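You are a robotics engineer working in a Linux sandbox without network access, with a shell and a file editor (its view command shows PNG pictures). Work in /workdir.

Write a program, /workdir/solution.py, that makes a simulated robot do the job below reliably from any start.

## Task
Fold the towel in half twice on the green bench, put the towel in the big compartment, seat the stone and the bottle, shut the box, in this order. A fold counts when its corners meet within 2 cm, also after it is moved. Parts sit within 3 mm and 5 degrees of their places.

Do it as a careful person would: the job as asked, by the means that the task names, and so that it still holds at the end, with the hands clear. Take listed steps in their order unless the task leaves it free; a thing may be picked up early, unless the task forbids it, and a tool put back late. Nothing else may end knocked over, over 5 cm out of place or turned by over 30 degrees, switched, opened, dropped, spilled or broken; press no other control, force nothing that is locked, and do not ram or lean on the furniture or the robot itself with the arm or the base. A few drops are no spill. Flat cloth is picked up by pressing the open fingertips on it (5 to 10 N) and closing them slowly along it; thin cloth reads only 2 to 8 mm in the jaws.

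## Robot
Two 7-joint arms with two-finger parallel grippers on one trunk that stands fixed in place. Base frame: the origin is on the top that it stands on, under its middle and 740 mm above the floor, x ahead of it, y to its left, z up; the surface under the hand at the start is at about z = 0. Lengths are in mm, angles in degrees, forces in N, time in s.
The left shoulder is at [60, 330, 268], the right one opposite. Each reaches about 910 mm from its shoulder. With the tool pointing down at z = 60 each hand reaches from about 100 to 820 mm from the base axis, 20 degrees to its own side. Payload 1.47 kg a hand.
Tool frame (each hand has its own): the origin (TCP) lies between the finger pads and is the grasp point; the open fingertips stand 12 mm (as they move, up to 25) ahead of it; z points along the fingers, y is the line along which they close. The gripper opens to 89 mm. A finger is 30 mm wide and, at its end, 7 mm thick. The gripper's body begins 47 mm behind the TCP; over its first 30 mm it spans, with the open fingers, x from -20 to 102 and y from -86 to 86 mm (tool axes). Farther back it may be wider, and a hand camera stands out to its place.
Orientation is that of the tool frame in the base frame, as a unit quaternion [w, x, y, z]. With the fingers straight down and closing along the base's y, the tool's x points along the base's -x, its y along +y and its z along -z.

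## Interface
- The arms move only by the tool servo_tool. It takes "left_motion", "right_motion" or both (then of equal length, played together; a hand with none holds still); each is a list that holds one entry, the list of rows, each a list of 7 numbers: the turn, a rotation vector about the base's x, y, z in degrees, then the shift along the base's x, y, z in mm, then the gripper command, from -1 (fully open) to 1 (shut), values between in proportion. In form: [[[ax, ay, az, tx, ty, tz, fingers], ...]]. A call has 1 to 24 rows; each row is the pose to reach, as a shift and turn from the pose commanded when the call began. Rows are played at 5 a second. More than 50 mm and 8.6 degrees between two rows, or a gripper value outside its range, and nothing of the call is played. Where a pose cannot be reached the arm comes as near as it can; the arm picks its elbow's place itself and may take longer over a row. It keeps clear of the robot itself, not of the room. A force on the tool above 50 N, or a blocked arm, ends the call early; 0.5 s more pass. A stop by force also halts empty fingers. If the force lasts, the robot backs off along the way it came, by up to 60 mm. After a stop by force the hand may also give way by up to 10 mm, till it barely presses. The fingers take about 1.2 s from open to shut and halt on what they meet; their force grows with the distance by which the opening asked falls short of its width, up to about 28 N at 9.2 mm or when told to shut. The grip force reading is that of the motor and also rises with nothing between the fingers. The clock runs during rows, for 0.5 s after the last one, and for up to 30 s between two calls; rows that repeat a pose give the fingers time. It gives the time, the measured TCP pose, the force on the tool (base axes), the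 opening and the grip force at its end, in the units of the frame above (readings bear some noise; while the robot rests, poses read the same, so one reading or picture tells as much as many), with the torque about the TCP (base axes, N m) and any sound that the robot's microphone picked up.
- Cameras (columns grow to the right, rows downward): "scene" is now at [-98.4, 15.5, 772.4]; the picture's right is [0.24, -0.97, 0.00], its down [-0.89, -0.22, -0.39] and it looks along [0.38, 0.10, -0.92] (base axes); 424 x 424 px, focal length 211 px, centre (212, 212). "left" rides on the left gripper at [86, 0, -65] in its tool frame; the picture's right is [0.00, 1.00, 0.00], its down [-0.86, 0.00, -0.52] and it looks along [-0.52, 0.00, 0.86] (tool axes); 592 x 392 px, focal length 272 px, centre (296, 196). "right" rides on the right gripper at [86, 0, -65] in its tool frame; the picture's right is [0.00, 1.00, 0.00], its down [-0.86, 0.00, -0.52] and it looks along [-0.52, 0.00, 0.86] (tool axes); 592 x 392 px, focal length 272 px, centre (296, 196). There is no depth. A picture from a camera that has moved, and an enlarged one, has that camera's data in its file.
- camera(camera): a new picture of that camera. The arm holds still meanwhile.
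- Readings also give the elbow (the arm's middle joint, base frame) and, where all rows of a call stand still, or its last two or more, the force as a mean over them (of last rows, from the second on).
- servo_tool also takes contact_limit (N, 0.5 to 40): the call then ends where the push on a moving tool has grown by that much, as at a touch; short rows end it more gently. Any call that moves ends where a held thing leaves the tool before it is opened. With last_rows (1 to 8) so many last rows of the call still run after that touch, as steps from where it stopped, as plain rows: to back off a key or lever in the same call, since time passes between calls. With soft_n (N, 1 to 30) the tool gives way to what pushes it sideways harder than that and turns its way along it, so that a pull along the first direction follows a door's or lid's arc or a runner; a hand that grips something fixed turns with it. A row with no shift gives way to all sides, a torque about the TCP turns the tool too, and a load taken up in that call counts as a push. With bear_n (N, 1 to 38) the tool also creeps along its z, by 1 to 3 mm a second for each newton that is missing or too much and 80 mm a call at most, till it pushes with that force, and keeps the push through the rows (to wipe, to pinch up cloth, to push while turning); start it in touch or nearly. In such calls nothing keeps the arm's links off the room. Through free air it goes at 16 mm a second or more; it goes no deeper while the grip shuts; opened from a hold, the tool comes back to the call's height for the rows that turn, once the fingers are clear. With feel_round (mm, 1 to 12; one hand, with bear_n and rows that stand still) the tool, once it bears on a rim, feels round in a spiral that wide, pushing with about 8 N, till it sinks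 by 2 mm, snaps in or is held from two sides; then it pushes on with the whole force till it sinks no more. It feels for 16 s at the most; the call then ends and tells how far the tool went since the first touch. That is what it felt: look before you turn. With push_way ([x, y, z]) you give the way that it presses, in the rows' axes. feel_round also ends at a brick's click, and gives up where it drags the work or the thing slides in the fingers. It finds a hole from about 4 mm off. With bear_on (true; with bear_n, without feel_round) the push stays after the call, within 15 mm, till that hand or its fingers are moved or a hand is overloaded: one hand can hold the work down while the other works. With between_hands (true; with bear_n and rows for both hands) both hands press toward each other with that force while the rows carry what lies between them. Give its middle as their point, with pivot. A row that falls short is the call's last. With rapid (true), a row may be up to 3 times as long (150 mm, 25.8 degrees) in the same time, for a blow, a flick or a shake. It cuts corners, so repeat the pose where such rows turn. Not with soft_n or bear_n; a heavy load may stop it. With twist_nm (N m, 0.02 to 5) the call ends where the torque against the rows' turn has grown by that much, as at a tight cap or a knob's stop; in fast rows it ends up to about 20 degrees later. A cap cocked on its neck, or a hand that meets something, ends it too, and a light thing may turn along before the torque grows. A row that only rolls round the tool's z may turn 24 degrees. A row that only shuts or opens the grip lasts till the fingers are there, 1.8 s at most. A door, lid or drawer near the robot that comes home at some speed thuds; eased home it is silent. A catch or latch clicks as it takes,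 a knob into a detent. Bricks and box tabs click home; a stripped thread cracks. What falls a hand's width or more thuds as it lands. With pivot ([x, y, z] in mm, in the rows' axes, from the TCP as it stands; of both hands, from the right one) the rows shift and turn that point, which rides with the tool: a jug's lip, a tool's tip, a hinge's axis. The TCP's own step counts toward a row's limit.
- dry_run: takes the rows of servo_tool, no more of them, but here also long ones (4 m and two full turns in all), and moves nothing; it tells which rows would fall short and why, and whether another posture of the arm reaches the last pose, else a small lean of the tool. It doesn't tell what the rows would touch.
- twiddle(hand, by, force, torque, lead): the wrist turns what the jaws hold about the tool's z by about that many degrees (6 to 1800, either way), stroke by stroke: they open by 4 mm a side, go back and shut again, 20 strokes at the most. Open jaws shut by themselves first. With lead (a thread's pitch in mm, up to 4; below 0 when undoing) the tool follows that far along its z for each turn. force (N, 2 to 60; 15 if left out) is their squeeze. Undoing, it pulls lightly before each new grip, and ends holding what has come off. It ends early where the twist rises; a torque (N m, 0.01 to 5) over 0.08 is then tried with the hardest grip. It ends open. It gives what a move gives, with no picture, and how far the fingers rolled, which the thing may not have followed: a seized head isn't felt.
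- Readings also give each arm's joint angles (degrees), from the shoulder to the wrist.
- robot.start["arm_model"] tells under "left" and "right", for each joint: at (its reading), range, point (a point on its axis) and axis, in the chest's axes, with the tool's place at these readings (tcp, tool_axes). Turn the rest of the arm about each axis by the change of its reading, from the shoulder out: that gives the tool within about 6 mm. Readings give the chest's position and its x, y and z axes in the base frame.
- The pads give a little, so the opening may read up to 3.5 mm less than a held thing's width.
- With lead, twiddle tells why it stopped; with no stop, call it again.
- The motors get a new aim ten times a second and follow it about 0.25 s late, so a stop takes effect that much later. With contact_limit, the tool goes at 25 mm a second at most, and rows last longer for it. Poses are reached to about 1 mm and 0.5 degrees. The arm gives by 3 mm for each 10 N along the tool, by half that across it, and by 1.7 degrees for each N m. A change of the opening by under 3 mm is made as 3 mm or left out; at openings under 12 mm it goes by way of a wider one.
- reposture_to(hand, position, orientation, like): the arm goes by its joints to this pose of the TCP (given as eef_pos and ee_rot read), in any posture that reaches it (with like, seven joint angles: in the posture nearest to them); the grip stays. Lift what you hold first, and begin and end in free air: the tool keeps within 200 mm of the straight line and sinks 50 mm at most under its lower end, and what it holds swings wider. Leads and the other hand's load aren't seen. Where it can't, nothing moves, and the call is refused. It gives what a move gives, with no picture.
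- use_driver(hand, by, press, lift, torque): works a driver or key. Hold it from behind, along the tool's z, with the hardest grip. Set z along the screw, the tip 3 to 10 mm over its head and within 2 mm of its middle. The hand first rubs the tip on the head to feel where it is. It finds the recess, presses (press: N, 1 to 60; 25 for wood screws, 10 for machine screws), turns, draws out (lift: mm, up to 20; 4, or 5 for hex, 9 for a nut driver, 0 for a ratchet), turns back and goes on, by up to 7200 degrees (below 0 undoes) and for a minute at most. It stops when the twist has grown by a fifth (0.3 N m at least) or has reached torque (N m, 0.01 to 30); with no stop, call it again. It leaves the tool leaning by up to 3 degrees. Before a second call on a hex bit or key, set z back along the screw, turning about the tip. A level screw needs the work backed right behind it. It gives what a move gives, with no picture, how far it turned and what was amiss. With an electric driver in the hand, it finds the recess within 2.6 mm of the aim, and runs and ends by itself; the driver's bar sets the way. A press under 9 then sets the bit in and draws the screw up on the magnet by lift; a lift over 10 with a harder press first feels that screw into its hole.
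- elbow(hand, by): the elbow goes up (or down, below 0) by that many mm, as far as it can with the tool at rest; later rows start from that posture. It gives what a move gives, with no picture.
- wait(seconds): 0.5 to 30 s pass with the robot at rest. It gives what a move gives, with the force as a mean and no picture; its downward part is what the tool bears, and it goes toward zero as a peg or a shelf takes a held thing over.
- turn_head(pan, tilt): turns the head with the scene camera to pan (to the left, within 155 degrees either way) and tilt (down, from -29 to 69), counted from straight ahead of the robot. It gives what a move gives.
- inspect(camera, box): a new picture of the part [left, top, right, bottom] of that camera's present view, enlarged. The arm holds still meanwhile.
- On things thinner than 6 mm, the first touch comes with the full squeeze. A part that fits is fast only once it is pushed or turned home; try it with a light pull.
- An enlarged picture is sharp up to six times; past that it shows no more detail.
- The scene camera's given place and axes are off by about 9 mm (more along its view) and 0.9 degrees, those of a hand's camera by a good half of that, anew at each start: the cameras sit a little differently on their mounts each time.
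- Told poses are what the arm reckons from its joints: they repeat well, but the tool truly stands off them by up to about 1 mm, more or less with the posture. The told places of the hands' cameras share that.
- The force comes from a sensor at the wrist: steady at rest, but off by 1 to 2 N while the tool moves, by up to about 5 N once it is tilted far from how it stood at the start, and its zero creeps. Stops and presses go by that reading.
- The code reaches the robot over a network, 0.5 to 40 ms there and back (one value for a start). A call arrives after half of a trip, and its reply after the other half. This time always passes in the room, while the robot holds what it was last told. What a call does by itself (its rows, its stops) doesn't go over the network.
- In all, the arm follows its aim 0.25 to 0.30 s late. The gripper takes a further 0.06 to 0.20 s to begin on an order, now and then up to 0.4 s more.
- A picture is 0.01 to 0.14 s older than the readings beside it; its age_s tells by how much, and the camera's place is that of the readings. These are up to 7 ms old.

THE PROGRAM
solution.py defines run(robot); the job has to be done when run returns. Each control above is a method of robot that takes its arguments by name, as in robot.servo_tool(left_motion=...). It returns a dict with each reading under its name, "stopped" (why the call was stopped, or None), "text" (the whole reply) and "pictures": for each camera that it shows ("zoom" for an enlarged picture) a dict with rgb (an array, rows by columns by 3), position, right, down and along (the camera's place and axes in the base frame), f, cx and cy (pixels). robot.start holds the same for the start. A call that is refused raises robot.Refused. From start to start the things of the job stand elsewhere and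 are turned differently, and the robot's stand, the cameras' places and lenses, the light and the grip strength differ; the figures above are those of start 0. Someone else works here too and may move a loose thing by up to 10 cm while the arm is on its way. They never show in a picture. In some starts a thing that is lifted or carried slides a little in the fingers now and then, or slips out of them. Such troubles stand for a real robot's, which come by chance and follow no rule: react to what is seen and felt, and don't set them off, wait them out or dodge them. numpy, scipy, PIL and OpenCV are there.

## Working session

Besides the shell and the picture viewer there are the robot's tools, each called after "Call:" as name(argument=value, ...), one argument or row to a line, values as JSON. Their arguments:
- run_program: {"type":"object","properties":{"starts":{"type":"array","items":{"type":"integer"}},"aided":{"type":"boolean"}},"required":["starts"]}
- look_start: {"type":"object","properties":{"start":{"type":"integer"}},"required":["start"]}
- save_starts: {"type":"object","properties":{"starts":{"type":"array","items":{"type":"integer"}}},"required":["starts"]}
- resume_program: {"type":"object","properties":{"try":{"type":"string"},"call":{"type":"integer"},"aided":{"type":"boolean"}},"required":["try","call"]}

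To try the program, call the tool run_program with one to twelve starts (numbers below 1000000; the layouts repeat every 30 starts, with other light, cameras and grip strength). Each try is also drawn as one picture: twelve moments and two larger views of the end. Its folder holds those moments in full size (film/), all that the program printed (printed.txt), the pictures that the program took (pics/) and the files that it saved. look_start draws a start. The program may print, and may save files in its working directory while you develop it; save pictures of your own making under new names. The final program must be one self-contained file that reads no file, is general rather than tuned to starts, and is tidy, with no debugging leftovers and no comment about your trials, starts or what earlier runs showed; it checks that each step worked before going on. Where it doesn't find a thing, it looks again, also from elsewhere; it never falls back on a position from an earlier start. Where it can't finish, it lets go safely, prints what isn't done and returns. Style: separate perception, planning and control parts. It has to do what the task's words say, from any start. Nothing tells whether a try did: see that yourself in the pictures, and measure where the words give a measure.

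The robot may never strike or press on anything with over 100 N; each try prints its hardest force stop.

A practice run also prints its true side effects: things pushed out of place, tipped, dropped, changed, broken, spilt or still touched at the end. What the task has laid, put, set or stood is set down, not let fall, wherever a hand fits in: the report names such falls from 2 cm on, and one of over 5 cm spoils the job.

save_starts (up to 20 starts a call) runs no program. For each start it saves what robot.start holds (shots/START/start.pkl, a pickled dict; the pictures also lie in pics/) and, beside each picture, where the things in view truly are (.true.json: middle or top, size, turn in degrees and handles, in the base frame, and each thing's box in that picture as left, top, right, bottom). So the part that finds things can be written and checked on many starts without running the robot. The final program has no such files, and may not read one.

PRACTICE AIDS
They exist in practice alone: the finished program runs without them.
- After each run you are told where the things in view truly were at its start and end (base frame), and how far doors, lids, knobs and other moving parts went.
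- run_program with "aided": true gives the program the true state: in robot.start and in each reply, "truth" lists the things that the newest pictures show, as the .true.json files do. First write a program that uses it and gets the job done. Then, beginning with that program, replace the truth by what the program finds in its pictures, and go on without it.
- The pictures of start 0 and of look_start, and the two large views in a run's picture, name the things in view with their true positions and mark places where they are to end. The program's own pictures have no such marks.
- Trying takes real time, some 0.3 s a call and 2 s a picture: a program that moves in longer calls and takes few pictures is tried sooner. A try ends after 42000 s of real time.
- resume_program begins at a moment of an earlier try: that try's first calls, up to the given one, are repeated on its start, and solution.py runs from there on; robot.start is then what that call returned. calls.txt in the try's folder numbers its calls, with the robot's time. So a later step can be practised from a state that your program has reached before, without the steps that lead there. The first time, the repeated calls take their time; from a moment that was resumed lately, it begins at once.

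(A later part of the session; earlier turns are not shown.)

```bash
cd /workdir && cat src/j_folder.py
```

```text
class Folder:
    """Handles the towel. `stroke` is the last one that laid it down, at the frame `station`."""

    def __init__(self, place, packer):
        self.place, self.arms, self.eyes, self.packer = place, place.arms, place.eyes, packer
        self.planner = StrokePlanner(place.room, place.things["box"])
        self.stance = self.state = self.stroke = self.station = self.middle = None
        self.failed_bites, self.shifts_made = [], 0

    @property
    def hands(self):
        return [jaw.hand for jaw in self.stance]

    @property
    def joints(self):
        return {hand: self.arms.joints(hand) for hand in self.hands}

    @property
    def span(self):
        return norm(self.state[0, :2] - self.state[-1, :2])

    @property
    def holding(self):
        return [self.arms.opening[hand] < 1 and self.arms.width(hand) > 0.8 for hand in self.hands]

    @property
    def loose(self):
        return {name: thing.prism for name, thing in self.place.things.items() if name in SEATS}

    def _check_grip(self):
        if not all(self.holding):
            raise Trouble("the towel is not in the fingers")

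    def _see(self, hand):
        return Towel([self.eyes.look(hand)], self.place.bench)

    def _play(self, states, openings=None, **options):
        openings = [self.arms.opening[self.hands[0]]] * len(states) if openings is None else openings
        paths = {jaw.hand: [jaw.pose(state[index], max(opening, 3.0)) for state, opening in zip(states, openings)]
                 for index, jaw in enumerate(self.stance)}
        touched = self.arms.play(paths, dict.fromkeys(paths, openings), lenient=True, **options)
        self.state = states[-1].copy()
        return touched

    def _glide(self, states, step, settle=0, **options):
        return self._play([*glide([self.state, *states], step), *[states[-1]] * settle], **options)

    def _at_height(self, height):
        return np.c_[self.state[:, :3], np.full(len(self.state), height), self.state[:, 4]]

    def _tip_height(self):
        return self.arms.pose(self.hands[0]).outward([0, 0, tip_length(0.0)])[2]

    def _choose(self, holds):
        """The best course for one of the holds, with the loose things taken out of its way."""
        place = self.place
        covered = [name for name, prism in self.loose.items() if place.towel.depth_inside(prism.centre) > 0]
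        spots = self.failed_bites + [self.loose[name].centre for name in covered] * 3
        holds = [replace(hold, cost=hold.cost + 25 * sum(norm(bite[:2] - spot) < 35 for bite in hold.bites for spot in spots))
                 for hold in holds]
        for course in self.planner.courses(holds, place.towel, self.loose, self.shifts_made):
            approach = plan_approach(course, place.room.without(*SEATS))
            if approach:
                for name in SEATS:
                    if name not in covered:
                        self._clear(name, course)
                return course, approach
        raise Trouble("the hands do not get at the towel")

    def _clear(self, name, course):
        place = self.place
        berth = BERTH[name] if course.stroke.kind in ("spread", "halve") else BERTH[name] / 4
        for _ in range(6):
            if name not in place.things or course.sweeps(place.towel, place.things[name].prism.lattice(15)).min() > berth:
                return
            with contextlib.suppress(Trouble):
                place.measure(name)
                self.packer.put_aside(name, lambda thing: plan_parking(thing, course, place.towel, place.room))

    def _touch(self, frames, rub):
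        """Brings the fingertips down on the cloth. Returns the force and the moment on the first hand just before."""
        self._glide([rub.state(frames, rub.first, 44.0)], 20.0, settle=3)
        idle = self.arms.load(self.hands[0])
        self._glide([rub.state(frames, rub.first)], 6.0, contact_limit=6.0)
        tips = [self.arms.pose(jaw.hand).point - jaw.pose(state, rub.first).point for jaw, state in zip(self.stance, self.state)]
        if np.max(tips, axis=0)[2] > 14:
            raise Trouble("the fingers met something under the towel")
        return idle

    def _level(self, frames, rub, idle):
        """Tilts a jaw till both of its fingers press. Returns the rub with that tilt."""
        for _ in range(4):
            self._play([rub.state(frames, rub.first, 2.0)] * 4, bear_n=rub.force)
            force, moment = self.arms.load(self.hands[0]) - idle
            moment = moment + np.cross(tip_length(rub.first) * UP, force)
            on_heel = moment[:2] @ left_of(direction(frames[0, 2])) / max(force[2], 2.0) / (rub.first / 2 + 3.5)
            note("level", rub.trim, on_heel, force[2])
            if abs(on_heel) < 0.4:
                break
            rub = replace(rub, trim=rub.trim - np.degrees(0.6 * np.clip(on_heel, -1.2, 1.2) / (rub.first + 7)))
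        return rub

    def _rub(self, frames, rub):
        self._play([rub.state(frames, opening) for opening in rub.openings], rub.openings, bear_n=rub.force)

    def _take_hold(self, course, approach):
        arms, place, rub, frames = self.arms, self.place, BITES[course.stroke.kind], course.carry[0][:, :3]
        place.rest(other(approach[0][0]))
        place.rise(approach[0][0])
        arms.grip({hand: rub.first for hand, _ in approach})
        for hand, joints in approach:
            place.go(hand, joints)
        self.stance, self.state = course.stance, course.carry[0] + [0, 0, 0, 75.0, 0]
        arms.move({jaw.hand: jaw.pose(state, rub.first) for jaw, state in zip(self.stance, self.state)}, step=20.0)
        idle = self._touch(frames, rub)
        if not place.towel.is_seen_by(self.eyes.look(self.hands[0])):
            raise Trouble("the towel is not where it was")
        if course.stroke is not SHIFT:
            self._rub(frames, self._level(frames, rub, idle) if course.stroke.kind in ("flip", "stow") else rub)
            self._play([self.state] * 3)
            note("bitten", [(arms.width(hand), arms.reply[hand + "_gripper_force"]) for hand in self.hands])
            self._check_grip()
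            if max(map(arms.width, self.hands)) > 20:
                raise Trouble("the fingers hold more than cloth")

    def _slide(self, course):
        """Slides the towel over the bench."""
        start = course.carry[0][0, :3]
        self._play([self._at_height(2.0)] * 3, bear_n=6.0)
        self._glide(course.lay, 12.0, settle=1, bear_n=6.0)
        self.middle = moved(np.r_[self.place.towel.prism.centre, 0.0], start, course.station)[:2]
        self.station = self.stroke and moved(self.station, start, course.station)
        self.shifts_made += 1

    def _stretch(self, most):
        """Draws the jaws apart till the edge is taut. Returns their span, or 0 if it stays slack."""
        start, room = self.state, self.planner.room
        spans = np.arange(most, self.span, -12.0)
        span = next((span for span in spans if way_margin(self.stance, self.joints, [start, widened(start, span)], room) > 0), None)
        if span is None or not self._glide([widened(start, span)], 1.8, contact_limit=3.0):
            return 0.0
        tips = [self.arms.pose(hand).outward([0, 0, tip_length(3.0)])[:2] for hand in self.hands]
        self.state = widened(start, norm(tips[0] - tips[1]) - 2.0)
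        self.arms.move({jaw.hand: jaw.pose(state) for jaw, state in zip(self.stance, self.state)}, lenient=True)
        return norm(tips[0] - tips[1])

    def _release(self, stroke):
        """Opens the jaws, rising so that a tilted one does not dig in, and lifts them off."""
        (opening, back), parts = stroke.release, np.linspace(0, 1, 7)[1:]
        rise = np.abs(np.sin(np.radians(self.state[:, 4:]))) * (opening / 2, 0.0)
        self._play([np.c_[placed(self.state, -back * part), self.state[:, 3:] + rise * part] for part in parts], opening * parts)
        self._glide([self._at_height(70.0)], 15.0)

    def _lift(self, course):
        """Lifts what was bitten; lays it back if a layer of a folded towel stays behind."""
        if course.stroke.kind in ("flip", "stow"):
            bite = course.carry[0][0, :3]
            way = course.carry[1:12] if course.stroke is not STOW else [STOW.state(bite, *key) for key in ((28.0, 12.0), (85.0, 80.0))]
            self._glide(way, 32.0, settle=2)
            patch = Rect(bite[:2], bite[2], (16.0, 16.0)).lattice(4)
            behind = share_of(self.eyes.look(self.hands[0]), "towel", at_height(patch, 1.0))
            tw(f"peeled {behind:.2f}", bite)
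            if behind > 0.5:
                self._glide(way[::-1], 24.0)
                self._play([BITES[course.stroke.kind].state(bite[None], opening, 10.0) for opening in range(0, 56, 11)], range(0, 56, 11))
                raise Trouble("a layer of the towel stayed behind")
        self._glide(course.carry[12 if course.stroke.kind == "flip" else 1:], 32.0, settle=2)

    def _spread(self, course):
        """Draws the hanging towel out over the bench, at a station that suits the span that it is held by."""
        widths = sorted(SPANS, key=lambda width: abs(width - self.span)) if self.span and all(self.holding) else ()
        for width, (length, to_and_fro) in itertools.product(widths, ((325.0, True), (325.0, False), (240.0, False))):
            stroke = spreading(width, course.stroke.side, length, to_and_fro and width == FULL_SPAN)
            onward = self.planner.onward(stroke, self.stance, [self.state], self.joints, min(self.span, width + 28), self.loose, dread=12.0)
            if onward:
                course = onward
                self._glide(course.carry[1:], 32.0, settle=2)
                break
        else:
            self._glide([course.carry[-1]], 32.0)
        self._glide([widened(state, self.span) for state in course.lay], 20.0, settle=1)
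        self._check_grip()
        self._release(course.stroke)
        return course.stroke, course.station

    def _halve(self, course):
        """Lays the lower half on the bench and, if its corners lie flat, the held edge on its edge."""
        station, hanging = course.station, self.state
        for _ in range(2):
            self._glide([widened(state, self.span) for state in course.lay[:-1]], 24.0, settle=1)
            self._check_grip()
            left, right = (self._see(hand).corner_near(tips[:2], tips[2], 75.0) for hand, tips in zip(self.hands, HALVE.tips(station)))
            note("resting", [corner and (corner.point, round(corner.merit, 2)) for corner in (left, right)]); tw("resting", station)
            if left and right and norm(right.point - left.point) > TOWEL_SIDE - 22:
                station = np.r_[(left.point + right.point) / 2, station[2] + wrap(heading(left_of(right.point - left.point)) - station[2])]
                tw("aim", station)
                along, height = HALVE.way[-1]
                self._glide([widened(HALVE.state(station, *key), self.span) for key in ((along + 15, height + 28), (along, height))], 14.0, settle=1)
                self._check_grip()
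                self._release(HALVE)
                return HALVE, station
            self._glide([hanging], 32.0, settle=2)
        return self._spread(course)

    def _hover(self, frame, rub):
        self._glide([rub.state(frame[None], rub.first, 60.0)], 30.0)
        self._play([self.state], [rub.first])

    def _feel(self, frame):
        """Pats a spot with the shut fingertips. Returns the height at which they come to rest."""
        self._hover(frame, PAT)
        self._touch(frame[None], PAT)
        self._play([self._at_height(self._tip_height())] * 5, bear_n=PAT.force)
        height = self._tip_height()
        self._glide([self._at_height(60.0)], 30.0)
        return height

    def _flip(self, course):
        """Lays the held end on the other one, following that if it slides, and wipes it flat."""
        stroke, hand = course.stroke, self.hands[0]
        self._check_grip()
        tips = self._see(hand).square_corner(*stroke.tips(course.station))
        station = placed(np.r_[tips[:2], course.station[2]], -stroke.length)
        along, height, tilt = stroke.way[-1]
        self._glide([stroke.state(station, along - 15, height + 28, tilt)], 14.0)
        for _ in range(3):
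            self._glide([stroke.state(station, along, height, tilt)], 14.0, settle=1)
            self._check_grip()
            slid = -self._see(hand).edge_ahead(placed(station, stroke.length, *stroke.offsets, 180.0), 60.0)
            tw(f"landed {slid:.0f}", placed(station, stroke.length))
            if slid < 3.0:
                break
            station = placed(station, min(slid, 20.0))
        self._release(stroke)
        self._hover(placed(station, stroke.length - 85.0, 45.0 * stroke.side), WIPE)
        self.eyes.look(hand); tw("released", placed(station, stroke.length))
        frames = self.state[:, :3]
        self._touch(frames, WIPE)
        self._rub(frames, WIPE)
        self._glide([self._at_height(80.0)], 20.0)
        station = placed(np.r_[self._see(hand).square_corner(tips)[:2], station[2]], -stroke.length)
        tw("wiped", placed(station, stroke.length))
        heights = [self._feel(placed(station, stroke.length + 7 - depth, (depth - 15) * stroke.side)) for depth in (22.0, 16.0, -12.0)]
        self.eyes.look(hand); tw(f"felt {np.subtract(heights, heights[-1])}", placed(station, stroke.length))
        return stroke, station

    def _stow(self, course):
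        self._glide(course.lay, 20.0, settle=1)
        self._check_grip()
        self._release(STOW)
        self.eyes.look(self.hands[0]); tw("released", course.station)
        heights = [self._feel(placed(course.station, -along)) for along in (0.0, 55.0, 72.0, 84.0)]
        self.eyes.look(self.hands[0]); tw(f"felt {np.array(heights)}", course.station)
        return STOW, course.station

    def _lay(self, course):
        """Lays the hanging towel down. Returns the stroke that was made and the frame at which it was."""
        taut_span = self._stretch(FULL_SPAN + 19) if self.span and all(self.holding) else 0.0
        note("span", taut_span)
        if course.stroke is HALVE and taut_span > FULL_SPAN - 11:
            return self._halve(course)
        return {"flip": self._flip, "stow": self._stow}.get(course.stroke.kind, self._spread)(course)

    def let_go(self):
        """Opens the fingers close over whatever is under them and takes the hands up."""
        arms = self.arms
        if not self.stance:
            return
        for hand in itertools.compress(self.hands, self.holding):
            if arms.aim[hand].point[2] > 60:
                with contextlib.suppress(Trouble):
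                    arms.move({hand: arms.aim[hand].at(50.0)}, step=10.0, lenient=True, contact_limit=6.0)
        hands, self.stance = self.hands, None
        if min(arms.opening[hand] for hand in hands) < 30:
            arms.grip(dict.fromkeys(hands, 56.0), rows=4)
        middle = np.mean([arms.aim[hand].point for hand in hands], axis=0)
        with contextlib.suppress(Trouble):
            arms.move({hand: arms.aim[hand].shifted(max(100 - middle[2], 1.0) * UP) for hand in hands}, step=20.0, lenient=True)
            arms.move({hand: arms.aim[hand].shifted(25 * UP + 20 * unit(arms.aim[hand].point - middle)) for hand in hands}, lenient=True)

    def find_holds(self):
        """Looks at the towel. Returns the holds that take it further: to the next fold if the last one is good."""
        near, self.middle = self.middle, None
        towel = self.place.find_towel(near)
        holds = folded_holds(towel, self.stroke, self.station) if self.stroke and self.stroke.kind in ("halve", "flip") else []
        return holds or unfolding_holds(towel, self.stroke.tips(self.station) if self.stroke else [])

    def make(self, holds):
        """Makes the stroke of the best of these holds, or slides the towel to where it can be made."""
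        course, approach = self._choose(holds)
        note("COURSE", course.stroke, course.stance, course.cost, course.carry[0][:, :3].round().tolist(), course.station)
        self.failed_bites += list(course.carry[0][:, :2])
        try:
            self._take_hold(course, approach)
            if course.stroke is SHIFT:
                self._slide(course)
            else:
                self._lift(course)
                self.stroke, self.station = self._lay(course)
                self.middle, self.shifts_made = self.stroke.middle(self.station), 0
            self.failed_bites = []
        finally:
            self.let_go()
```

```bash
cd /workdir && sed -n 280,322p src/g_strokes.py; cat dev/tail.py dev/res.py dev/cloth.py dev/e31.py dev/e33.py
```

```text
        joints[index, tight[better]], margins[index, tight[better]] = trial[better], margin[better]
    margin = np.minimum(margins.min(0), pair_margin({jaw.hand: postures for jaw, postures in zip(stance, joints)}))
    return states, margin, windings(stance, states, joints)


def windings(stance, states, joints):
    turns = [(posture[..., 0] - posture[..., 6] - state[..., 2] + 90 * jaw.side + 180) / 360
             for jaw, state, posture in zip(stance, states, joints)]
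    return np.nan_to_num(np.round(turns)).astype(int)


def tightness(margin):
    """The cost of working with so little room."""
    return np.where(margin > 0, 100 / (np.clip(margin, 0, 40) + 4), np.inf)


def widened(state, span):
    """The same state with the jaws that far apart."""
    middle = state[:, :2].mean(0)
    return np.c_[middle + span / 2 * unit(state[:, :2] - middle), state[:, 2:]]


def glide(states, step):
    """Closely spaced states of the jaws through the given ones; two jaws turn about their middle."""
    rows = []
    for start, goal in zip(states, states[1:]):
        turned = (goal - start)[:, 2].mean()
        middles = start[:, :2].mean(0), goal[:, :2].mean(0)
        spokes = start[:, :2] - middles[0], (goal[:, :2] - middles[1]) @ turn(2, turned)[:2, :2]
        length = norm((goal - start)[:, [0, 1, 3]].mean(0)) + abs(np.radians(turned)) * norm(spokes).max() + norm(spokes[1] - spokes[0]).max()
        for part in np.linspace(0, 1, int(max(length / step, norm((goal - start)[:, [2, 4]]).max() / 7)) + 2)[1:]:
            state = start + (goal - start) * part
            state[:, :2] = state[:, :2].mean(0) + (spokes[0] + (spokes[1] - spokes[0]) * part) @ turn(2, -turned * part)[:2, :2]
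            rows.append(state)
    return np.array(rows)


def way_margin(stance, joints, states, room, opening=3.0):
    """The least margin of the arms as they follow the jaws through these states."""
    rows = glide(states, 45.0)
    postures = {jaw.hand: follow(jaw.hand, joints[jaw.hand], jaw.pose(rows[:, index], opening)) for index, jaw in enumerate(stance)}
    return min([pair_margin(postures).min()] + [arm_margin(hand, postures[hand], room, opening).min() for hand in postures])

import sys, time, pickle, traceback, functools
np.set_printoptions(precision=1, suppress=True, linewidth=220)
_S = dict(t0=time.time(), truth={}, n=0, place=None, calls=0)
def note(*a):
    p = _S['place']
    with open('log.txt', 'a') as f: print(f"[{_S['calls']} {p.arms.reply['time'] if p else 0:.0f}s]", *[round(float(x), 2) if isinstance(x, (float, np.floating)) else x for x in a], file=f)
class Spy:
    def __init__(s, r): s.r = r; s.start = r.start; s.Refused = r.Refused
    def __getattr__(s, k):
        def call(**kw):
            _S['calls'] += 1
            out = getattr(s.r, k)(**kw)
            for t in out.get('truth') or []: _S['truth'][t['name']] = t
            if out['stopped'] and 'as much as' not in out['stopped']: note('STOP', k, out['stopped'])
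            for l in out['text'].split('\n'):
                if 'sound' in l or 'thud' in l or 'heard' in l or 'reach' in l: note('TEXT', l)
            if k in ('camera', 'inspect'):
                p = _S['place']; pic = list(out['pictures'].values())[0]; m = p.eyes.mounts[kw['camera']]
                pickle.dump(dict(pic=pic, cam=kw['camera'], mount=np.median(m, 0) if m else np.zeros(6), truth=out.get('truth'), tool={h: (p.arms.pose(h).point, p.arms.pose(h).axes, p.arms.width(h)) for h in HANDS}), open(f"v{_S['calls']:03d}.pkl", 'wb'))
                pk = _S.get('packer')
                if pk and pk.name and out.get('truth'):
                    t = [t for t in out['truth'] if t['name'] == NAMES[pk.name]]
                    if t:
                        t = t[0]; c = pk.held.pose.outward([0, 0, t['size'][2] / 2])
                        note('INHAND', pk.name, (np.array(t['centre']) - c) @ p.arms.pose(pk.hand).axes, 'yaw', 0 if pk.name == 'bottle' else wrap(t['yaw'] - pk.held.yaw, 180), 'tilt', t['tilt'], 'w', p.arms.width(pk.hand))
            return out
        return call
NAMES = {'box': 'cleaning kit box', 'lid': 'kit box lid', 'stone': 'oilstone', 'bottle': 'dropper bottle'}
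def brief(x):
    if isinstance(x, Thing): return f"{x.name}@{x.pose.point} {x.yaw:.1f}{'' if x.upright else ' lying'}"
    if isinstance(x, Carry): return f"carry {x.hand} to {x.goal.point} worth {x.worth:.0f}"
    if isinstance(x, (tuple, list)): return '(' + ','.join(brief(y) for y in x) + ')'
    if isinstance(x, (float, np.floating)): return f'{x:.2f}'
    if isinstance(x, (str, int, bool, np.bool_, np.ndarray)) or x is None: return str(x)
    return '.'
def trace(owner, name):
    f = owner[name] if isinstance(owner, dict) else getattr(owner, name)
    @functools.wraps(f)
    def g(*a, **k):
        t = time.process_time(); out = f(*a, **k); note(name, *[x for x in a if isinstance(x, str)], '->', brief(out), f'cpu {time.process_time()-t:.1f}'); return out
    owner.__setitem__(name, g) if isinstance(owner, dict) else setattr(owner, name, g)
def _init(s, *a):
    Exception.__init__(s, *a); note('TROUBLE', *a); _S.setdefault('troubles', []).append(str(a[0])[:60])
Trouble.__init__ = _init
import os, json, fcntl
def pop_variant():
    with open('/workdir/dev/queue.json', 'r+') as f:
        fcntl.flock(f, fcntl.LOCK_EX); q = json.load(f); v = q.pop(0); f.seek(0); f.truncate(); json.dump(q, f)
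    return v
def restore(robot, path):
    d = pickle.load(open('/workdir/runs/' + path, 'rb'))
    place = _S['place'] = Workplace(Spy(robot))
    place.bench, place.wall = Rect(**d['bench']), d['wall']
    place.things = {n: Thing(n, Pose(**p)) for n, p in d['things'].items()}
    place.eyes.mounts = d['mounts']
    for t in robot.start.get('truth') or []: _S['truth'][t['name']] = t
    return place, d.get('stroke') and (Stroke(**{k: v for k, v in d['stroke'][0].items() if k in Stroke.__dataclass_fields__}), d['stroke'][1])
def keep(place, stroke=None, station=None):
    pickle.dump(dict(bench=vars(place.bench), wall=place.wall, things={n: vars(t.pose) for n, t in place.things.items()}, mounts=place.eyes.mounts, stroke=stroke and (vars(stroke), station)), open(f"s{_S['calls']:03d}.pkl", 'wb'))
def KK(): return np.array(_S['truth']['towel']['own_corners'], float)
def tw(tag, frame=None, out=print):
    t = _S['truth'].get('towel'); K = KK(); D = norm(K[:, None] - K)
    L = K if frame is None else np.c_[Rect(frame[:2], frame[2], (0, 0)).inward(K), K[:, 2]]
    out(tag, 'top', int(t['top_z']), str(L.round().astype(int).tolist()).replace(' ', ''), *np.sort(D[np.triu_indices(4, 1)]).round().astype(int)[[1, 5]])
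FILM = []
def snap(place, hand, box=None, tag=''):
    r = place.arms.robot
    out = r.inspect(camera=hand, box=box) if box else r.camera(camera=hand)
    im = np.ascontiguousarray(list(out['pictures'].values())[0]['rgb']).astype(np.uint8)
    im = cv2.resize(im, (int(im.shape[1] * 300 / im.shape[0]), 300), interpolation=cv2.INTER_AREA)
    cv2.putText(im, tag, (4, 14), 0, 0.5, (255, 255, 0)); FILM.append(im)
    ims = FILM + [np.zeros_like(FILM[0])] * (-len(FILM) % 4 * (len(FILM) > 4)); w = max(i.shape[1] for i in ims)
    ims = [np.pad(i, ((0, 0), (0, w - i.shape[1]), (0, 0))) for i in ims]
    cv2.imwrite('strip.png', np.vstack([np.hstack(ims[i:i + 4]) for i in range(0, len(ims), 4)])[..., ::-1])
def KK(): return np.array(_S['truth']['towel']['own_corners'], float)
def tw(tag, frame=None):
    t = _S['truth'].get('towel')
    if t:
        K = KK(); D = np.sort(norm((K[:, None] - K)[..., :2])[np.triu_indices(4, 1)]).round().astype(int).tolist()
        L = K if frame is None else np.c_[Rect(frame[:2], frame[2], (0, 0)).inward(K), K[:, 2]]
        note('TOWEL', tag, 'open', t['lies_open'], 'top', t['top_z'], L.round().astype(int).tolist(), 'dist', D)
        return D
def keep(place, stroke=None, station=None, **more):
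    pickle.dump(dict(bench=vars(place.bench), wall=place.wall, things={n: vars(t.pose) for n, t in place.things.items()}, mounts=place.eyes.mounts, stroke=stroke and (vars(stroke), station), **more), open(f"s{_S['calls']:03d}.pkl", 'wb'))
trace(globals(), 'plan_parking'); trace(Folder, '_choose')
_view0 = Eyes._view
def _view1(s, *a): v = _view0(s, *a); v.call = _S['calls']; return v
Eyes._view = _view1
def closeups(place, folder):
    for tips in folder.stroke.tips(folder.station):
        K = KK(); p = K[norm(K[:, :2] - tips[:2]).argmin()]
        try:
            views = place.scan(at_height(placed(np.r_[p[:2], tips[2]], 35.)[:2], 0.) + drum(70, 0, 20), 250.); note('CLOSEUP', folder.stroke.kind, [v.call for v in views], tips.tolist())
        except Trouble: pass
def run(robot):
    place = _S['place'] = Workplace(Spy(robot)); hist = []
    try:
        place.survey(); note('bench', place.bench, place.wall, brief(list(place.things.values())))
        packer = _S['packer'] = Packer(place); folder = Folder(place, packer); fresh = False
        for k in range(STROKES + 1):
            try:
                holds = folder.find_holds(); stroke, station = folder.stroke, folder.station
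                keep(place, stroke, station, views=[v.call for v in place.towel.views])
                D = tw('seen ' + (stroke.kind if stroke else ''), stroke and (placed(station, stroke.length) if stroke.kind == 'flip' else station))
                if stroke and stroke.kind != 'spread':
                    d = D[1] if stroke.kind == 'halve' else D[5]
                    if fresh: hist.append(d); stroke.kind == 'flip' and closeups(place, folder)
                    if d > (20 if stroke.kind == 'halve' else 26): holds = unfolding_holds(place.towel, stroke.tips(station)) if stroke is HALVE else plucking_holds([place.towel.prism.centre])
                fresh = False
                if k == STROKES or time.time() - _S['t0'] > LIMIT: break
                folder.make(holds); fresh = not folder.shifts_made; hist.append('shift' if folder.shifts_made else folder.stroke.kind + (f'{folder.stroke.span:.0f}' + 'd' * folder.stroke.to_and_fro if folder.stroke.kind == 'spread' else ''))
                if folder.stroke is STOW:
                    station = folder.station; place.look_at(at_height(station[:2], 20.), 300.); hist.append(tw('stowed', station)[5]); keep(place, STOW, station); closeups(place, folder); break
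            except Trouble as e: hist.append(str(e)[:30])
        for name in ('stone', 'bottle', 'lid') if folder.stroke is STOW else ():
            place.towel = None
            for k in range(12):
                try: packer.seat(name); hist.append(name); break
                except Trouble as e: hist.append(str(e)[:20])
        print('DONE', *hist, round((time.time() - _S['t0']) / 60), 'min')
    except Exception: note(traceback.format_exc()); print(traceback.format_exc()[-300:], hist)
STROKES, LIMIT = 10, 3000
def level_axes(az, el, roll=0.): return tool_axes(az + 180, 90 + el) @ turn(2, roll)
def SG(hand): return 1 if hand == 'left' else -1
def hook(hand, z=585.): return np.array([360., 150. * SG(hand), z])
def AZ(taker): return -95. * SG(taker)
def spin(place, hand, by, settle=3):
    arms = place.arms; a = arms.aim[hand]; n = max(int(abs(by) / 7) + 1, 2); t = np.linspace(0, 1, n + 1)[1:]
    arms.play({hand: [Pose(a.point, turn(2, by * p) @ a.axes) for p in [*t, *[1] * settle]]}, lenient=True)
def hang_up(place, holder, wrist=0.):
    q = upright_posture(holder, Pose(hook(holder), tool_axes(180))); q[6] = wrist; place.arms.reposture(holder, q)
def watch(place, taker, z=260.):
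    place.arms.open(taker); h = hook(other(taker)); q = upright_posture(taker, Pose(at_height(h[:2] - 280 * direction(AZ(taker)), z), level_axes(AZ(taker), 28)))
    place.go(taker, q)
def turntable(place, holder, taker, n, step, tag):
    out = []
    for k in range(n):
        if k: spin(place, holder, step)
        v = place.eyes.look(taker); out.append((v, place.arms.aim[holder], KK())); note('SPIN', tag, k, KK().tolist(), place.arms.pose(holder).point)
    place.eyes.look(holder); note('TOP', tag, KK().tolist())
    return out
def take_lowest(place, holder, taker, shots):
    arms = place.arms; ws = []
    for v, pose, K in shots:
        tip = K[K[:, 2].argmin()]; line = tip + [0, 0, 25] + np.arange(-60, 61)[:, None] * v.pose.axes[:, 0]; ws.append(v.sample(v.material('towel'), v.project(line)).sum())
    k = int(np.argmin(ws[-4:])) + len(ws) - 4; note('widths', np.array(ws), k); spin(place, holder, 45. * (k - len(ws) + 1), 5)
    place.eyes.look(taker); K = KK(); tip = K[K[:, 2].argmin()]; el = float(np.clip((tip[2] - 160) / 3.6, 0, 38)); ax = level_axes(AZ(taker), el)
    goal = Pose(tip + [0, 0, 9] - (tip_length(1.) - 14) * ax[:, 2], ax); arms.grip({taker: 60.})
    arms.move({taker: goal.shifted(-70 * ax[:, 2])}, settle=1); place.eyes.look(taker); K = KK(); tip2 = K[K[:, 2].argmin()]; goal = goal.shifted(tip2 - tip)
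    arms.move({taker: goal}, step=20., settle=1); place.eyes.look(taker); arms.grip({taker: 0.}, rows=8); arms.grip({taker: 0.}, rows=2); place.eyes.look(taker)
    K = KK(); note('TAKEN', el, arms.width(taker), arms.pose(taker).inward(K[K[:, 2].argmin()]))
    L = norm(arms.pose(holder).point - tip) - 25; ahead = at_height(direction(AZ(taker)), 0.)
    mid = np.array([380., 0., 480.]); R = L - 30
    a, b = arms.aim[taker], arms.aim[holder]; P, Q = [], []
    for t in np.linspace(0, 1, 21)[1:]:
        axes = level_axes(AZ(taker), el + (-90 - el) * t); p = (1 - t) * a.outward([0, 0, 12]) + t * (mid - R / 2 * ahead)
        P.append(Pose(p - 12 * axes[:, 2], axes)); r = L - 30 * min(1, 4 * t)
        Q.append(Pose(p + r * (np.cos(t * np.pi / 2) * UP + np.sin(t * np.pi / 2) * ahead) + 24 * UP + (1 - t) * (b.point - tip) * [1, 1, 0], b.axes))
    arms.play({taker: P, holder: Q}, lenient=True); place.eyes.look('scene')
    arms.grip({holder: 80.}, rows=4); arms.shift(holder, 60 * UP + 40 * ahead); note('HANDED', arms.width(taker), arms.joints(taker), arms.joints(holder))
def run(robot):
    place = _S['place'] = Workplace(Spy(robot)); arms = place.arms
    try:
        place.survey(); packer = Packer(place); f = Folder(place, packer); T = place.find_towel()
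        course, approach = f._choose([h for h in unfolding_holds(T, []) if not h.stroke.span]); f._take_hold(course, approach); f._glide(course.carry[1:2], 32.)
        holder = f.hands[0]; taker = other(holder); place.towel = None; keep(place)
        hang_up(place, holder, 155.); watch(place, taker); keep(place)
        shots = turntable(place, holder, taker, 8, 45., 'first'); take_lowest(place, holder, taker, shots)
        holder, taker = taker, holder; hang_up(place, holder, 155.); watch(place, taker); keep(place); turntable(place, holder, taker, 8, 45., 'second'); print('done')
    except Exception: print(traceback.format_exc()[-300:])
def watch(place, taker, d=210, el=15, z=320.):
    place.arms.open(taker); h = hook(other(taker))
    place.arms.reposture(taker, upright_posture(taker, Pose(at_height(h[:2] - d * direction(AZ(taker)), z), level_axes(AZ(taker), el))))
def rel(place, holder):
    K = KK(); h = place.arms.pose(holder).point; return np.c_[heading(K - h), norm((K - h)[:, :2]), h[2] - K[:, 2]].round().astype(int).tolist()
def slow_spin(place, hand, by, rate=3.):
    arms = place.arms; a = arms.aim[hand]; n = max(int(abs(by) / rate), 16); t = np.linspace(0, 1, n + 1)[1:]; t = t - np.sin(2 * np.pi * t) / (2 * np.pi)
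    arms.play({hand: [Pose(a.point, turn(2, by * p) @ a.axes) for p in t]}, lenient=True)
def take_wing(place, holder, taker, b, d):
    arms = place.arms; K = KK(); h = hook(holder); way = np.sign(wrap(heading(K[d] - h) - heading(K[b] - h)))
    for k in range(2):
        by = wrap(AZ(taker) - heading(KK()[b] - h) - 90 * way); q = arms.joints(holder)[6]
        if abs(q - by) > 172: by -= 360 * np.sign(by)
        if abs(by) > 10: slow_spin(place, holder, by)
        for j in range(4 if k == 0 else 1): arms.wait(0.7); place.eyes.look(taker); note('SWING', by, arms.joints(holder)[6], rel(place, holder))
    tip = KK()[b]; ax = level_axes(AZ(taker), 0.); out = at_height(-way * left_of(direction(AZ(taker))), 0.)
    goal = Pose(tip + [0, 0, 14] - (tip_length(1.) - 27) * ax[:, 2], ax); arms.grip({taker: 60.})
    for p in (goal.shifted(-110 * ax[:, 2] + 40 * out), goal.shifted(-50 * ax[:, 2] + 8 * out), goal.shifted(8 * out + 5 * ax[:, 2])):
        arms.move({taker: p}, step=12. if norm(p.point - arms.aim[taker].point) < 90 else 40., settle=1); place.eyes.look(taker); note('AT', arms.pose(taker).inward(KK()[b]))
    arms.play({taker: straight(arms.aim[taker], goal, count=8) + [goal] * 3}, {taker: np.r_[np.linspace(53, 0, 8), 0, 0, 0]}); place.eyes.look(taker)
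    note('TAKEN', arms.width(taker), arms.pose(taker).inward(KK()[b]))
def run(robot):
    try:
        place, _ = restore(robot, '115_start3/s080.pkl'); arms = place.arms; holder, taker = 'right', 'left'; arms.opening[holder] = 0.
        for j in range(6): arms.wait(0.5); place.eyes.look(taker); note('SWING', rel(place, holder))
        take_wing(place, holder, taker, 0, 2)
    except Exception: print(traceback.format_exc()[-300:])
```

```bash
cd /workdir && cat dev/e34.py dev/e35.py dev/e37.py dev/e38.py dev/e39.py dev/e40.py dev/off.py dev/truth.py dev/lg.sh dev/all.py
```

```text
def find_folded(place, f):
    holds = f.find_holds(); st = f.stroke
    tw('seen ' + st.kind, placed(f.station, st.length) if st.kind == 'flip' else f.station); keep(place, st, f.station); return holds
def run(robot):
    global HALVE
    try:
        place, _ = restore(robot, '115_start3/s080.pkl'); arms = place.arms; holder, taker = 'left', 'right'; arms.opening[holder] = 0.
        f = Folder(place, Packer(place))
        slow_spin(place, holder, 322., 4.); a = arms.aim[holder]; arms.play({holder: straight(a, Pose(np.array([380., 330, 585]), turn(2, 31) @ a.axes), count=20)}); print(arms.joints(holder))
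        arms.shift(taker, [0, 180, 0]); arms.wait(4.); snap(place, taker); tip = KK()[2]; ax = level_axes(88., 0.); print(_S['calls'])
        goal = Pose(tip + [0, 0, 20] - 12 * ax[:, 2], ax); arms.grip({taker: 36.})
        arms.move({taker: goal.shifted(-70 * ax[:, 2])}, settle=1); snap(place, taker); goal = goal.shifted(KK()[2] - tip)
        arms.move({taker: goal}, step=15., settle=1); snap(place, taker); print('AT', arms.pose(taker).inward(KK()[2]))
        for k in range(0):
            arms.play({taker: straight(arms.aim[taker], Pose(KK()[2] + [0, 0, 20], ax), count=8)}, {taker: 16.}); place.eyes.look(taker); print('AT', arms.pose(taker).inward(KK()[2]))
        arms.grip({taker: 0.}, rows=5); arms.grip({taker: 0.}, rows=2); snap(place, taker); q = arms.pose(taker).inward(KK()[2]); print('TAKEN', arms.width(taker), q)
        f.stance = (Jaw('right', -1), Jaw('left', -1)); f.state = np.array([[*placed(np.array([400., 100, 180]), 0, o), 420, 0] for o in (95, -95)])
        ends = {j.hand: j.pose(s) for j, s in zip(f.stance, f.state)}
        arms.play({h: straight(arms.aim[h], ends[h], count=20) + [ends[h]] for h in HANDS}, lenient=True); snap(place, 'scene'); print(arms.joints('left'), arms.joints('right'))
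        span = f._stretch(235.); print('span', span); snap(place, 'scene', [112, 20, 312, 220]); tw('hang', f.state[:, :3].mean(0)); keep(place); print(_S['calls'], f.state)
        HALVE = Stroke('halve', (130., -80.), TOWEL_SIDE)
        course = f.planner.onward(HALVE, f.stance, [f.state], f.joints, f.span, f.loose); print(course.station)
        f._glide(course.carry[1:], 32., settle=2)
        rel0 = f._release
        def rel1(st):
            snap(place, 'right'); snap(place, 'left'); rel0(st); snap(place, 'right'); snap(place, 'left')
        f._release = rel1
        f.stroke, f.station = f._halve(course); f.middle = f.stroke.middle(f.station); f.let_go(); f._release = rel0
        holds = find_folded(place, f); print(_S['calls'], holds)
    except Exception: print(traceback.format_exc()[-400:])
def scene_at(place, p, r=170, tag=''):
    v = place.eyes.last.get('scene') or place.eyes.look('scene'); c = v.project(np.asarray(p, float)); h = r / v.pixel_size(np.asarray(p, float))
    c = np.clip(c, h, 424 - h); snap(place, 'scene', [int(c[0] - h), int(c[1] - h), int(c[0] + h), int(c[1] + h)], tag)
def run(robot):
    try:
        place, _ = restore(robot, '115_start3/s080.pkl'); arms = place.arms; arms.opening = dict(left=0., right=0.)
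        f = Folder(place, Packer(place)); arms.robot.turn_head(pan=0., tilt=35.)
        up, lo = 'right', 'left'; a, b = arms.aim[up], arms.aim[lo]; U, Lo = [], []; TILT = 0.
        mid0 = (a.outward([0, 0, 20]) + b.outward([0, 0, 20])) / 2; mid1 = np.array([470., -90., 390.])
        for t in np.linspace(0, 1, 21)[1:]:
            e = turn(0, -90 * t) @ [0, 1., 0]; m = mid0 + t * (mid1 - mid0); A, B = turn(0, -TILT * t) @ a.axes, turn(0, -90 * t) @ b.axes
            U.append(Pose(m - 101 * e - 20 * A[:, 2], A)); Lo.append(Pose(m + 101 * e - 20 * B[:, 2], B))
        arms.play({up: U, lo: Lo}, lenient=True); arms.wait(2.); scene_at(place, mid1 - 60 * UP, 240); snap(place, lo); print(arms.joints(up), arms.joints(lo), _S['calls'])
        P = lambda: arms.pose(lo).inward(KK()[3])
        arms.grip({lo: 36.}, rows=8); arms.wait(1.); scene_at(place, mid1 - 100 * UP); snap(place, lo); print('open', P())
        arms.move({lo: arms.aim[lo].shifted(-50 * UP + 10 * arms.aim[lo].axes[:, 2])}, step=6., settle=3); scene_at(place, mid1 - 100 * UP); snap(place, lo); print('down', P(), _S['calls'])
        arms.grip({lo: 0.}, rows=6); arms.grip({lo: 0.}, rows=2); scene_at(place, mid1 - 100 * UP); snap(place, lo); print('shut', P(), arms.width(lo), _S['calls'])
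    except Exception: print(traceback.format_exc()[-400:])
def state_of(arms, stance):
    out = []
    for j in stance:
        p = arms.pose(j.hand); t = p.outward([0, 0, tip_length(3.)]); out.append([t[0], t[1], heading(p.axes[:, 0]) - 90 * j.side, t[2], 0.])
    return np.array(out)
def flip_and_stow(place, f, holds, corner):
    holds = [min(holds, key=lambda h: norm(h.station[:2] - KK()[corner, :2]))]
    f._feel = lambda frame: 0.
    look = place.eyes.look
    def look2(h): snap(place, h); return look(h)
    place.eyes.look = look2
    f.make(holds); place.eyes.look = look; holds = find_folded(place, f); print(_S['calls'], len(holds))
def run(robot):
    global HALVE
    try:
        place, _ = restore(robot, '115_start3/s080.pkl'); arms = place.arms; arms.opening = dict(left=0., right=0.)
        f = Folder(place, Packer(place)); f.stance = (Jaw('right', -1), Jaw('left', -1)); f.state = state_of(arms, f.stance); HALVE = Stroke('halve', (131., -141.), TOWEL_SIDE)
        for k in range(2):
            place.eyes.look('left'); K = KK(); st = np.r_[(K[0, :2] + K[1, :2]) / 2, heading(left_of(K[0, :2] - K[1, :2])) % 360]
            f._glide([np.array([[*placed(st, 16, 132), 7, 0], [*placed(st, 5, -142), 7, 0]])], 8., settle=1)
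        f._release(HALVE); f.stroke, f.station = HALVE, st; f.middle = f.stroke.middle(f.station); f.let_go()
        holds = find_folded(place, f); print(_S['calls'], len(holds)); flip_and_stow(place, f, holds, 2)
    except Exception: print(traceback.format_exc()[-400:])
def run(robot):
    global HALVE
    try:
        place, _ = restore(robot, '115_start3/s080.pkl'); arms = place.arms; arms.opening = dict(left=0., right=0.)
        f = Folder(place, Packer(place)); f.stance = (Jaw('right', -1), Jaw('left', -1)); f.state = state_of(arms, f.stance); f.state[:, 2] %= 360; HALVE = Stroke('halve', (131., -141.), TOWEL_SIDE)
        st = np.array([484., -242, 180])
        def S(a, h, d=0.): return np.array([[*placed(st, a, 132), h, np.interp(a, (60, 215), (0, 30))], [*placed(st, a - d, -142), h, 0]])
        def aim():
            place.eyes.look('right'); K = KK(); tw('..', st); return np.r_[(K[0, :2] + K[1, :2]) / 2, heading(left_of(K[0, :2] - K[1, :2])) % 360]
        f._glide([S(225, 115)], 24., settle=1); st = aim()
        f._glide([S(160, 120), S(100, 98, 3)], 20., settle=1); st = aim()
        f._glide([S(45, 45, 10)], 16., settle=1); st = aim()
        f._glide([S(15, 8, 10)], 10., settle=1); aim()
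        f._play([f.state] * 4, [5, 10, 16, 16]); aim(); f._glide([S(8, 25, 10)], 5., settle=1); aim(); f._play([S(4, 30, 10)] * 4, [25, 35, 45, 45]); f._glide([S(0, 80, 10)], 15.); aim(); f.stroke, f.station = HALVE, st; f.middle = f.stroke.middle(f.station); f.let_go()
        holds = find_folded(place, f); print(_S['calls'], len(holds)); flip_and_stow(place, f, holds, 2)
    except Exception: print(traceback.format_exc()[-400:])
def run(robot):
    try:
        place, _ = restore(robot, '115_start3/s080.pkl'); arms = place.arms; arms.opening = dict(left=0., right=0.)
        holder, taker = 'right', 'left'
        arms.move({h: arms.aim[h].shifted([-30, -110, 80 + 30 * (h == holder)]) for h in HANDS}, step=20.)
        arms.shift(taker, [0, -30, -40]); arms.grip({taker: 80.}, rows=6); arms.shift(taker, [0, 150, 0])
        watch(place, taker); a = arms.aim[holder]; arms.move({holder: Pose(hook(holder), a.axes)}, step=10.); slow_spin(place, holder, arms.joints(holder)[6] - 160, 5.); keep(place); print(_S['calls'])
        for k in range(8):
            if k: slow_spin(place, holder, 45.)
            snap(place, taker); print(arms.pose(holder).inward(KK()).round().astype(int).tolist())
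    except Exception: print(traceback.format_exc()[-400:])
def safe_play(place, paths, **kw):
    arms = place.arms; q = {h: follow(h, arms.joints(h), p) for h, p in paths.items()}
    m = min(min(room_gap(h, q[h], place.room.walls).min(), 3 * joint_slack(q[h]).min()) for h in q)
    if m < 8: raise Trouble(f'unsafe {m:.0f} {[x[-1] for x in q.values()]}')
    return arms.play(paths, lenient=True, **kw)
def run(robot):
    try:
        place, _ = restore(robot, '115_start3/s080.pkl'); arms = place.arms; arms.opening['right'] = 0.
        holder, taker = 'right', 'left'
        a = arms.aim[holder]; by = wrap(90 - heading(a.axes[:, 0])); by -= 360 * np.sign(by) * (abs(arms.joints(holder)[6] - by) > 170)
        slow_spin(place, holder, by, 4.); arms.shift(holder, [0, 80, -60], step=6.); arms.shift(taker, [0, 80, 0]); a = arms.aim[holder]; print(arms.joints(holder))
        for tilt, roll in ((0, 0), (-20, 0), (-40, 0), (-55, 0), (-20, 0), (0, 0)):
            ax = a.axes @ turn(1, tilt) @ turn(0, roll); safe_play(place, {holder: straight(arms.aim[holder], Pose(a.outward([0, 0, 24]) - 24 * ax[:, 2] + [0.8 * tilt, 1.5 * tilt, 0], ax), count=10)})
            snap(place, holder, tag=str((tilt, roll))); snap(place, taker); print(Pose(arms.pose(holder).point, a.axes).inward(KK()).round().astype(int).tolist())
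    except Exception: print(traceback.format_exc()[-400:])
from views import *
def room_of(path):
    d=pickle.load(open('/workdir/runs/'+path,'rb')); things={n:Thing(n,Pose(**p)) for n,p in d['things'].items()}
    p,n=d['wall']; return Room(Rect(**d['bench']),[(p+20*n,n)],{k:t.prism for k,t in things.items()},[]),things
from lib import *
import json
def things_of(s):
    th={}
    for c in ['scene','left','right']:
        for t in json.load(open(f'/workdir/shots/{s}/pics/000_{c}.true.json'))['things']: th[t['name']]=t
    return th
def rect_of(t):
    if 'top' in t: return Rect(np.array(t['top'][:2]),t['yaw'],tuple(t['size']))
    return Rect(np.array(t['centre'][:2]),t['yaw'],tuple(t['size'][:2]),t['size'][2])
def which(robot):
    b=[t for t in robot.start['truth'] if t['name']=='green bench'][0]
    return min(range(20),key=lambda s:norm(np.subtract(things_of(s)['green bench']['top'],b['top'])))
NAMES={'box':'cleaning kit box','lid':'kit box lid','stone':'oilstone','bottle':'dropper bottle'}
def draw(v,things,k=1):
    im=cv2.resize(v.rgb.astype(np.uint8),None,fx=k,fy=k,interpolation=cv2.INTER_CUBIC)
    for t in things:
        for hull in [HULLS[t.name]]+([KNOB] if t.name=='lid' else []):
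            for a,b in ((v.project(t.pose.outward(silhouette(v,t.pose,hull)))+.5)*k-.5).clip(-9999,9999): cv2.line(im,tuple((a*16).astype(int)),tuple((b*16).astype(int)),(255,255,0),1,cv2.LINE_AA,4)
    return im
#!/bin/bash
# usage: lg.sh RUN [pattern]
grep -E "${2:-COURSE|TOWEL|span|resting|TROUBLE|bitten}" runs/$1/log.txt | sed -e 's/Stroke(kind=//; s/Jaw(hand=//g; s/np.float64//g; s/, to_and_fro=/ /; s/offsets=//; s/width=//; s/length=//; s/side=//g; s/lean=//g; s/\.0\b//g; s/, /,/g; s/TOWEL //; s/array//g' | cut -c1-200
from views import *
r=sys.argv[1]; ns=sorted(int(os.path.basename(f)[1:-4]) for f in glob.glob(f'/workdir/runs/{r}/v*.pkl')); lo,hi=(int(x) for x in sys.argv[2:4]) if len(sys.argv)>3 else (0,9999)
ims=[]
for n in ns:
    if lo<=n<=hi:
        v=load(f'/workdir/runs/{r}/v{n:03d}.pkl'); im=v.rgb.astype(np.uint8)
        if im.shape[1]>500: im=im[:,130:462]
        im=cv2.resize(im,(332,392)); cv2.putText(im,str(n),(3,14),0,0.5,(255,255,0)); ims.append(im)
save(ims,6)
```

```bash
cd /workdir && cat dev/views.py dev/ed.py dev/chk.py; grep -n "def looking_posture" -A28 src/g_parts.py; python3 dev/build.py; cat > dev/hk.py <<'E'
from off import *
np.set_printoptions(precision=0,suppress=True,linewidth=200)
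walls=[(np.array([-156.,0]),np.array([1.,0])),(np.array([613.,0]),np.array([-1.,0]))]
def ax(hand,lean,turned=0.):
    s=1 if hand=='left' else -1
    return tool_axes(90*s+turned,-lean)
def P(hand,tip,lean,turned=0.):
    a=ax(hand,lean,turned); return Pose(np.array(tip,float)-24*a[:,2],a)
print(ax('right',70))
for mx in (280,330,380,430):
  for my in (0,50,100):
    for lean in (70,):
        q0=upright_posture('right',P('right',(mx,-105-my,520),0))
        path=straight(P('right',(mx,-105-my,520),0),P('right',(mx,my,255),lean),count=20)+straight(P('right',(mx,my,255),lean),P('right',(mx,my-100,290),lean),count=4)
        q=follow('right',q0,path); u=upright_posture('right',path[19])
        h=upright_posture('left',P('left',(mx,my+60,450),0))
        print(mx,my,lean,q0,q[19],q[-1],u,'slack',joint_slack(q).min().round(),'room',room_gap('right',q,walls).min().round(),'arms',arms_gap(dict(left=h,right=q[19])).round())
E
cd dev && python3 hk.py
```

```text
from truth import *
import pickle,glob,sys,os
np.set_printoptions(precision=2,suppress=True,linewidth=200)
def load(f):
    d=pickle.load(open(f,'rb')); v=View(d['pic'],d['mount']); v.d=d
    v.truth={t['name']:t for t in d['truth'] or []}
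    v.tool={h:Pose(np.array(p),np.array(a)) for h,(p,a,w) in d['tool'].items()}; v.width={h:w for h,(p,a,w) in d['tool'].items()}
    v.cam=d['cam']; v.file=f
    return v
def run_views(r):
    return [load(f) for f in sorted(glob.glob(f'/workdir/runs/{r}/v*.pkl'))]
def true_thing(v,n):
    t=v.truth.get(NAMES[n])
    return t and Thing(n,standing(t['centre'],t['yaw'],t['centre'][2]-t['size'][2]/2))
def save(ims,cols=3,out='/workdir/dev/m.png'):
    h=max(i.shape[0] for i in ims); w=max(i.shape[1] for i in ims)
    ims=[np.pad(i,((0,h-i.shape[0]),(0,w-i.shape[1]),(0,0))) for i in ims]
    while len(ims)%cols: ims.append(np.zeros_like(ims[0]))
    cv2.imwrite(out,np.vstack([np.hstack(ims[i:i+cols]) for i in range(0,len(ims),cols)])[...,::-1])
def sub(path, old, new):
    path='/workdir/src/'+path if '/' not in path else path
    s=open(path).read(); assert s.count(old)==1, (path, old[:60], s.count(old)); open(path,'w').write(s.replace(old,new))
def between(path, start, end, new):
    path='/workdir/src/'+path if '/' not in path else path
    s=open(path).read(); assert s.count(start)==1,(path,start,s.count(start)); i=s.index(start); j=s.index(end,i+1) if end else len(s)
    open(path,'w').write(s[:i]+new+s[j:])
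import ast,builtins,sys,symtable
src=open('/workdir/solution.py').read(); top=symtable.symtable(src,'s','exec')
defined={s.get_name() for s in top.get_symbols() if s.is_assigned() or s.is_imported() or s.is_namespace()}|set(dir(builtins))
used=set()
def walk(t):
    for s in t.get_symbols():
        if s.is_global() and s.is_referenced():
            used.add(s.get_name())
            if s.get_name() not in defined: print('undefined',s.get_name(),'in',t.get_name())
    for c in t.get_children(): walk(c)
walk(top)
if len(sys.argv)>1: print('unused',sorted(defined-used-set(dir(builtins))))
11:def looking_posture(hand, target, distance, room, joints, avoid=None):
12-    """The posture nearest to `joints` in which the hand's camera looks at `target`, well away from the point `avoid`."""
13-    yaws, pitches = np.array(list(itertools.product(range(0, 360, 15), (22, 36, 8, -10)))).T
14-    axes = tool_axes(yaws, pitches)
15-    cameras = target - axes @ (distance * unit([-0.34, 0, 0.94]))
16-    postures = upright_posture(hand, Pose(cameras - axes @ [86.0, 0, -65.0], axes))
17-    margins = np.minimum(posture_gap(hand, postures, room, resting_posture(other(hand))) - 15, posture_margin(hand, postures, room) - 4)
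18-    costs = (np.abs(postures - joints) @ [1, 1, 0, 1, 0.5, 0.5, 0.4]) + 6 * np.abs(pitches - 22)
19-    if avoid is not None:
20-        costs = costs + 15 * (0.45 * distance - norm(cameras - avoid)).clip(0)
21-    return postures[np.argmin(np.where(margins > 0, costs, np.inf))] if margins.max() > 0 else None
22-
23-
24-def grips_of(thing, seating):
25-    """The ways to hold a thing: poses of the tool in the thing's axes, the widths held and a cost for each."""
26-    if seating and (thing.floor > 0 or not thing.upright):
27-        ways = []
28-    elif not thing.upright:
29-        ways = [(yaw, pitch, 45 if yaw % 180 else 28) for yaw in range(0, 360, 90) for pitch in range(-60, 61, 15)]
30-    elif thing.name != "stone":
31-        pitches = (0, 14, -14, 28, -28, 42, -42)[:5 if seating else 7]
32-        ways = itertools.product(range(0, 360, 15), pitches, [30 if thing.name == "lid" else 28])
33-    elif seating:
34-        ways = itertools.product((0, 180), (0, 8, -8, 16, -16), [25])
35-    else:
36-        ways = [(yaw, pitch, 75 if yaw % 180 else 25) for yaw in range(0, 360, 90) for pitch in range(-42, 43, 7)]
37-    yaws, pitches, widths = np.array(list(ways), float).reshape(-1, 3).T
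38-    lowest = 17.0 if thing.name == "lid" else 14.0 if seating else 6.0
39-    tips = (lowest + 14.0 * np.abs(np.sin(np.radians(pitches))))[:, None] * UP
[[-0.  1.  0.]
 [ 0.  0. -1.]
 [-1.  0. -0.]]
280 0 70 [ 46. -16.   0.  78.   0. 117. -44.] [ 64.  45.  12.  63. -30. 141. -22.] [ 57.  22.  14.  94. -29. 132. -23.] [ 72.  44.   0.  64. -26. 138. -27.] slack 37.0 room 111.0 arms 9.0
280 50 70 [ 39. -22.   0.  83.   0. 118. -51.] [nan nan nan nan nan nan nan] [ 44.  36.  37.  77. -34. 143. -13.] [nan nan nan nan nan nan nan] slack -90.0 room -99.0 arms -99.0
280 100 70 [ 30. -26.   0.  87.   0. 120. -60.] [nan nan nan nan nan nan nan] [ 67.  44.  10.  59. -32. 145. -26.] [nan nan nan nan nan nan nan] slack -90.0 room -99.0 arms -99.0
330 0 70 [ 40.  -9.   0.  72.   0. 117. -50.] [ 63.  50.  10.  55. -37. 141. -30.] [ 54.  26.  12.  88. -35. 131. -29.] [ 68.  49.   0.  55. -33. 139. -34.] slack 37.0 room 112.0 arms 34.0
330 50 70 [ 33. -15.   0.  77.   0. 117. -57.] [nan nan nan nan nan nan nan] [ 61.  96. -29. -30. -59. 167. -95.] [nan nan nan nan nan nan nan] slack -90.0 room -99.0 arms -99.0
330 100 70 [ 25. -19.   0.  81.   0. 118. -65.] [nan nan nan nan nan nan nan] [nan nan nan nan nan nan nan] [nan nan nan nan nan nan nan] slack -90.0 room -99.0 arms -99.0
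380 0 70 [ 35.  -1.   0.  63.   0. 118. -55.] [ 63.  58.   4.  42. -43. 142. -41.] [ 54.  30.   8.  81. -40. 130. -35.] [ 65.  58.   0.  42. -40. 141. -43.] slack 36.0 room 112.0 arms 61.0
380 50 70 [ 29.  -6.   0.  69.   0. 117. -61.] [nan nan nan nan nan nan nan] [ 97.  57. -65.  69. -10. 122. -66.] [nan nan nan nan nan nan nan] slack -90.0 room -99.0 arms -99.0
380 100 70 [ 21. -11.   0.  73.   0. 117. -69.] [nan nan nan nan nan nan nan] [ 82.  65. -54.  39. -12. 137. -66.] [nan nan nan nan nan nan nan] slack -90.0 room -99.0 arms -99.0
430 0 70 [ 31.  10.   0.  48.   0. 121. -59.] [nan nan nan nan nan nan nan] [ 69.  37. -21.  74. -35. 123. -49.] [nan nan nan nan nan nan nan] slack -90.0 room -99.0 arms -99.0
430 50 70 [ 25.   4.   0.  57.   0. 119. -65.] [nan nan nan nan nan nan nan] [ 54.  83. -57. -12. -13. 154. -80.] [nan nan nan nan nan nan nan] slack -90.0 room -99.0 arms -99.0
430 100 70 [ 19.  -1.   0.  63.   0. 118. -71.] [nan nan nan nan nan nan nan] [nan nan nan nan nan nan nan] [nan nan nan nan nan nan nan] slack -90.0 room -99.0 arms -99.0
```

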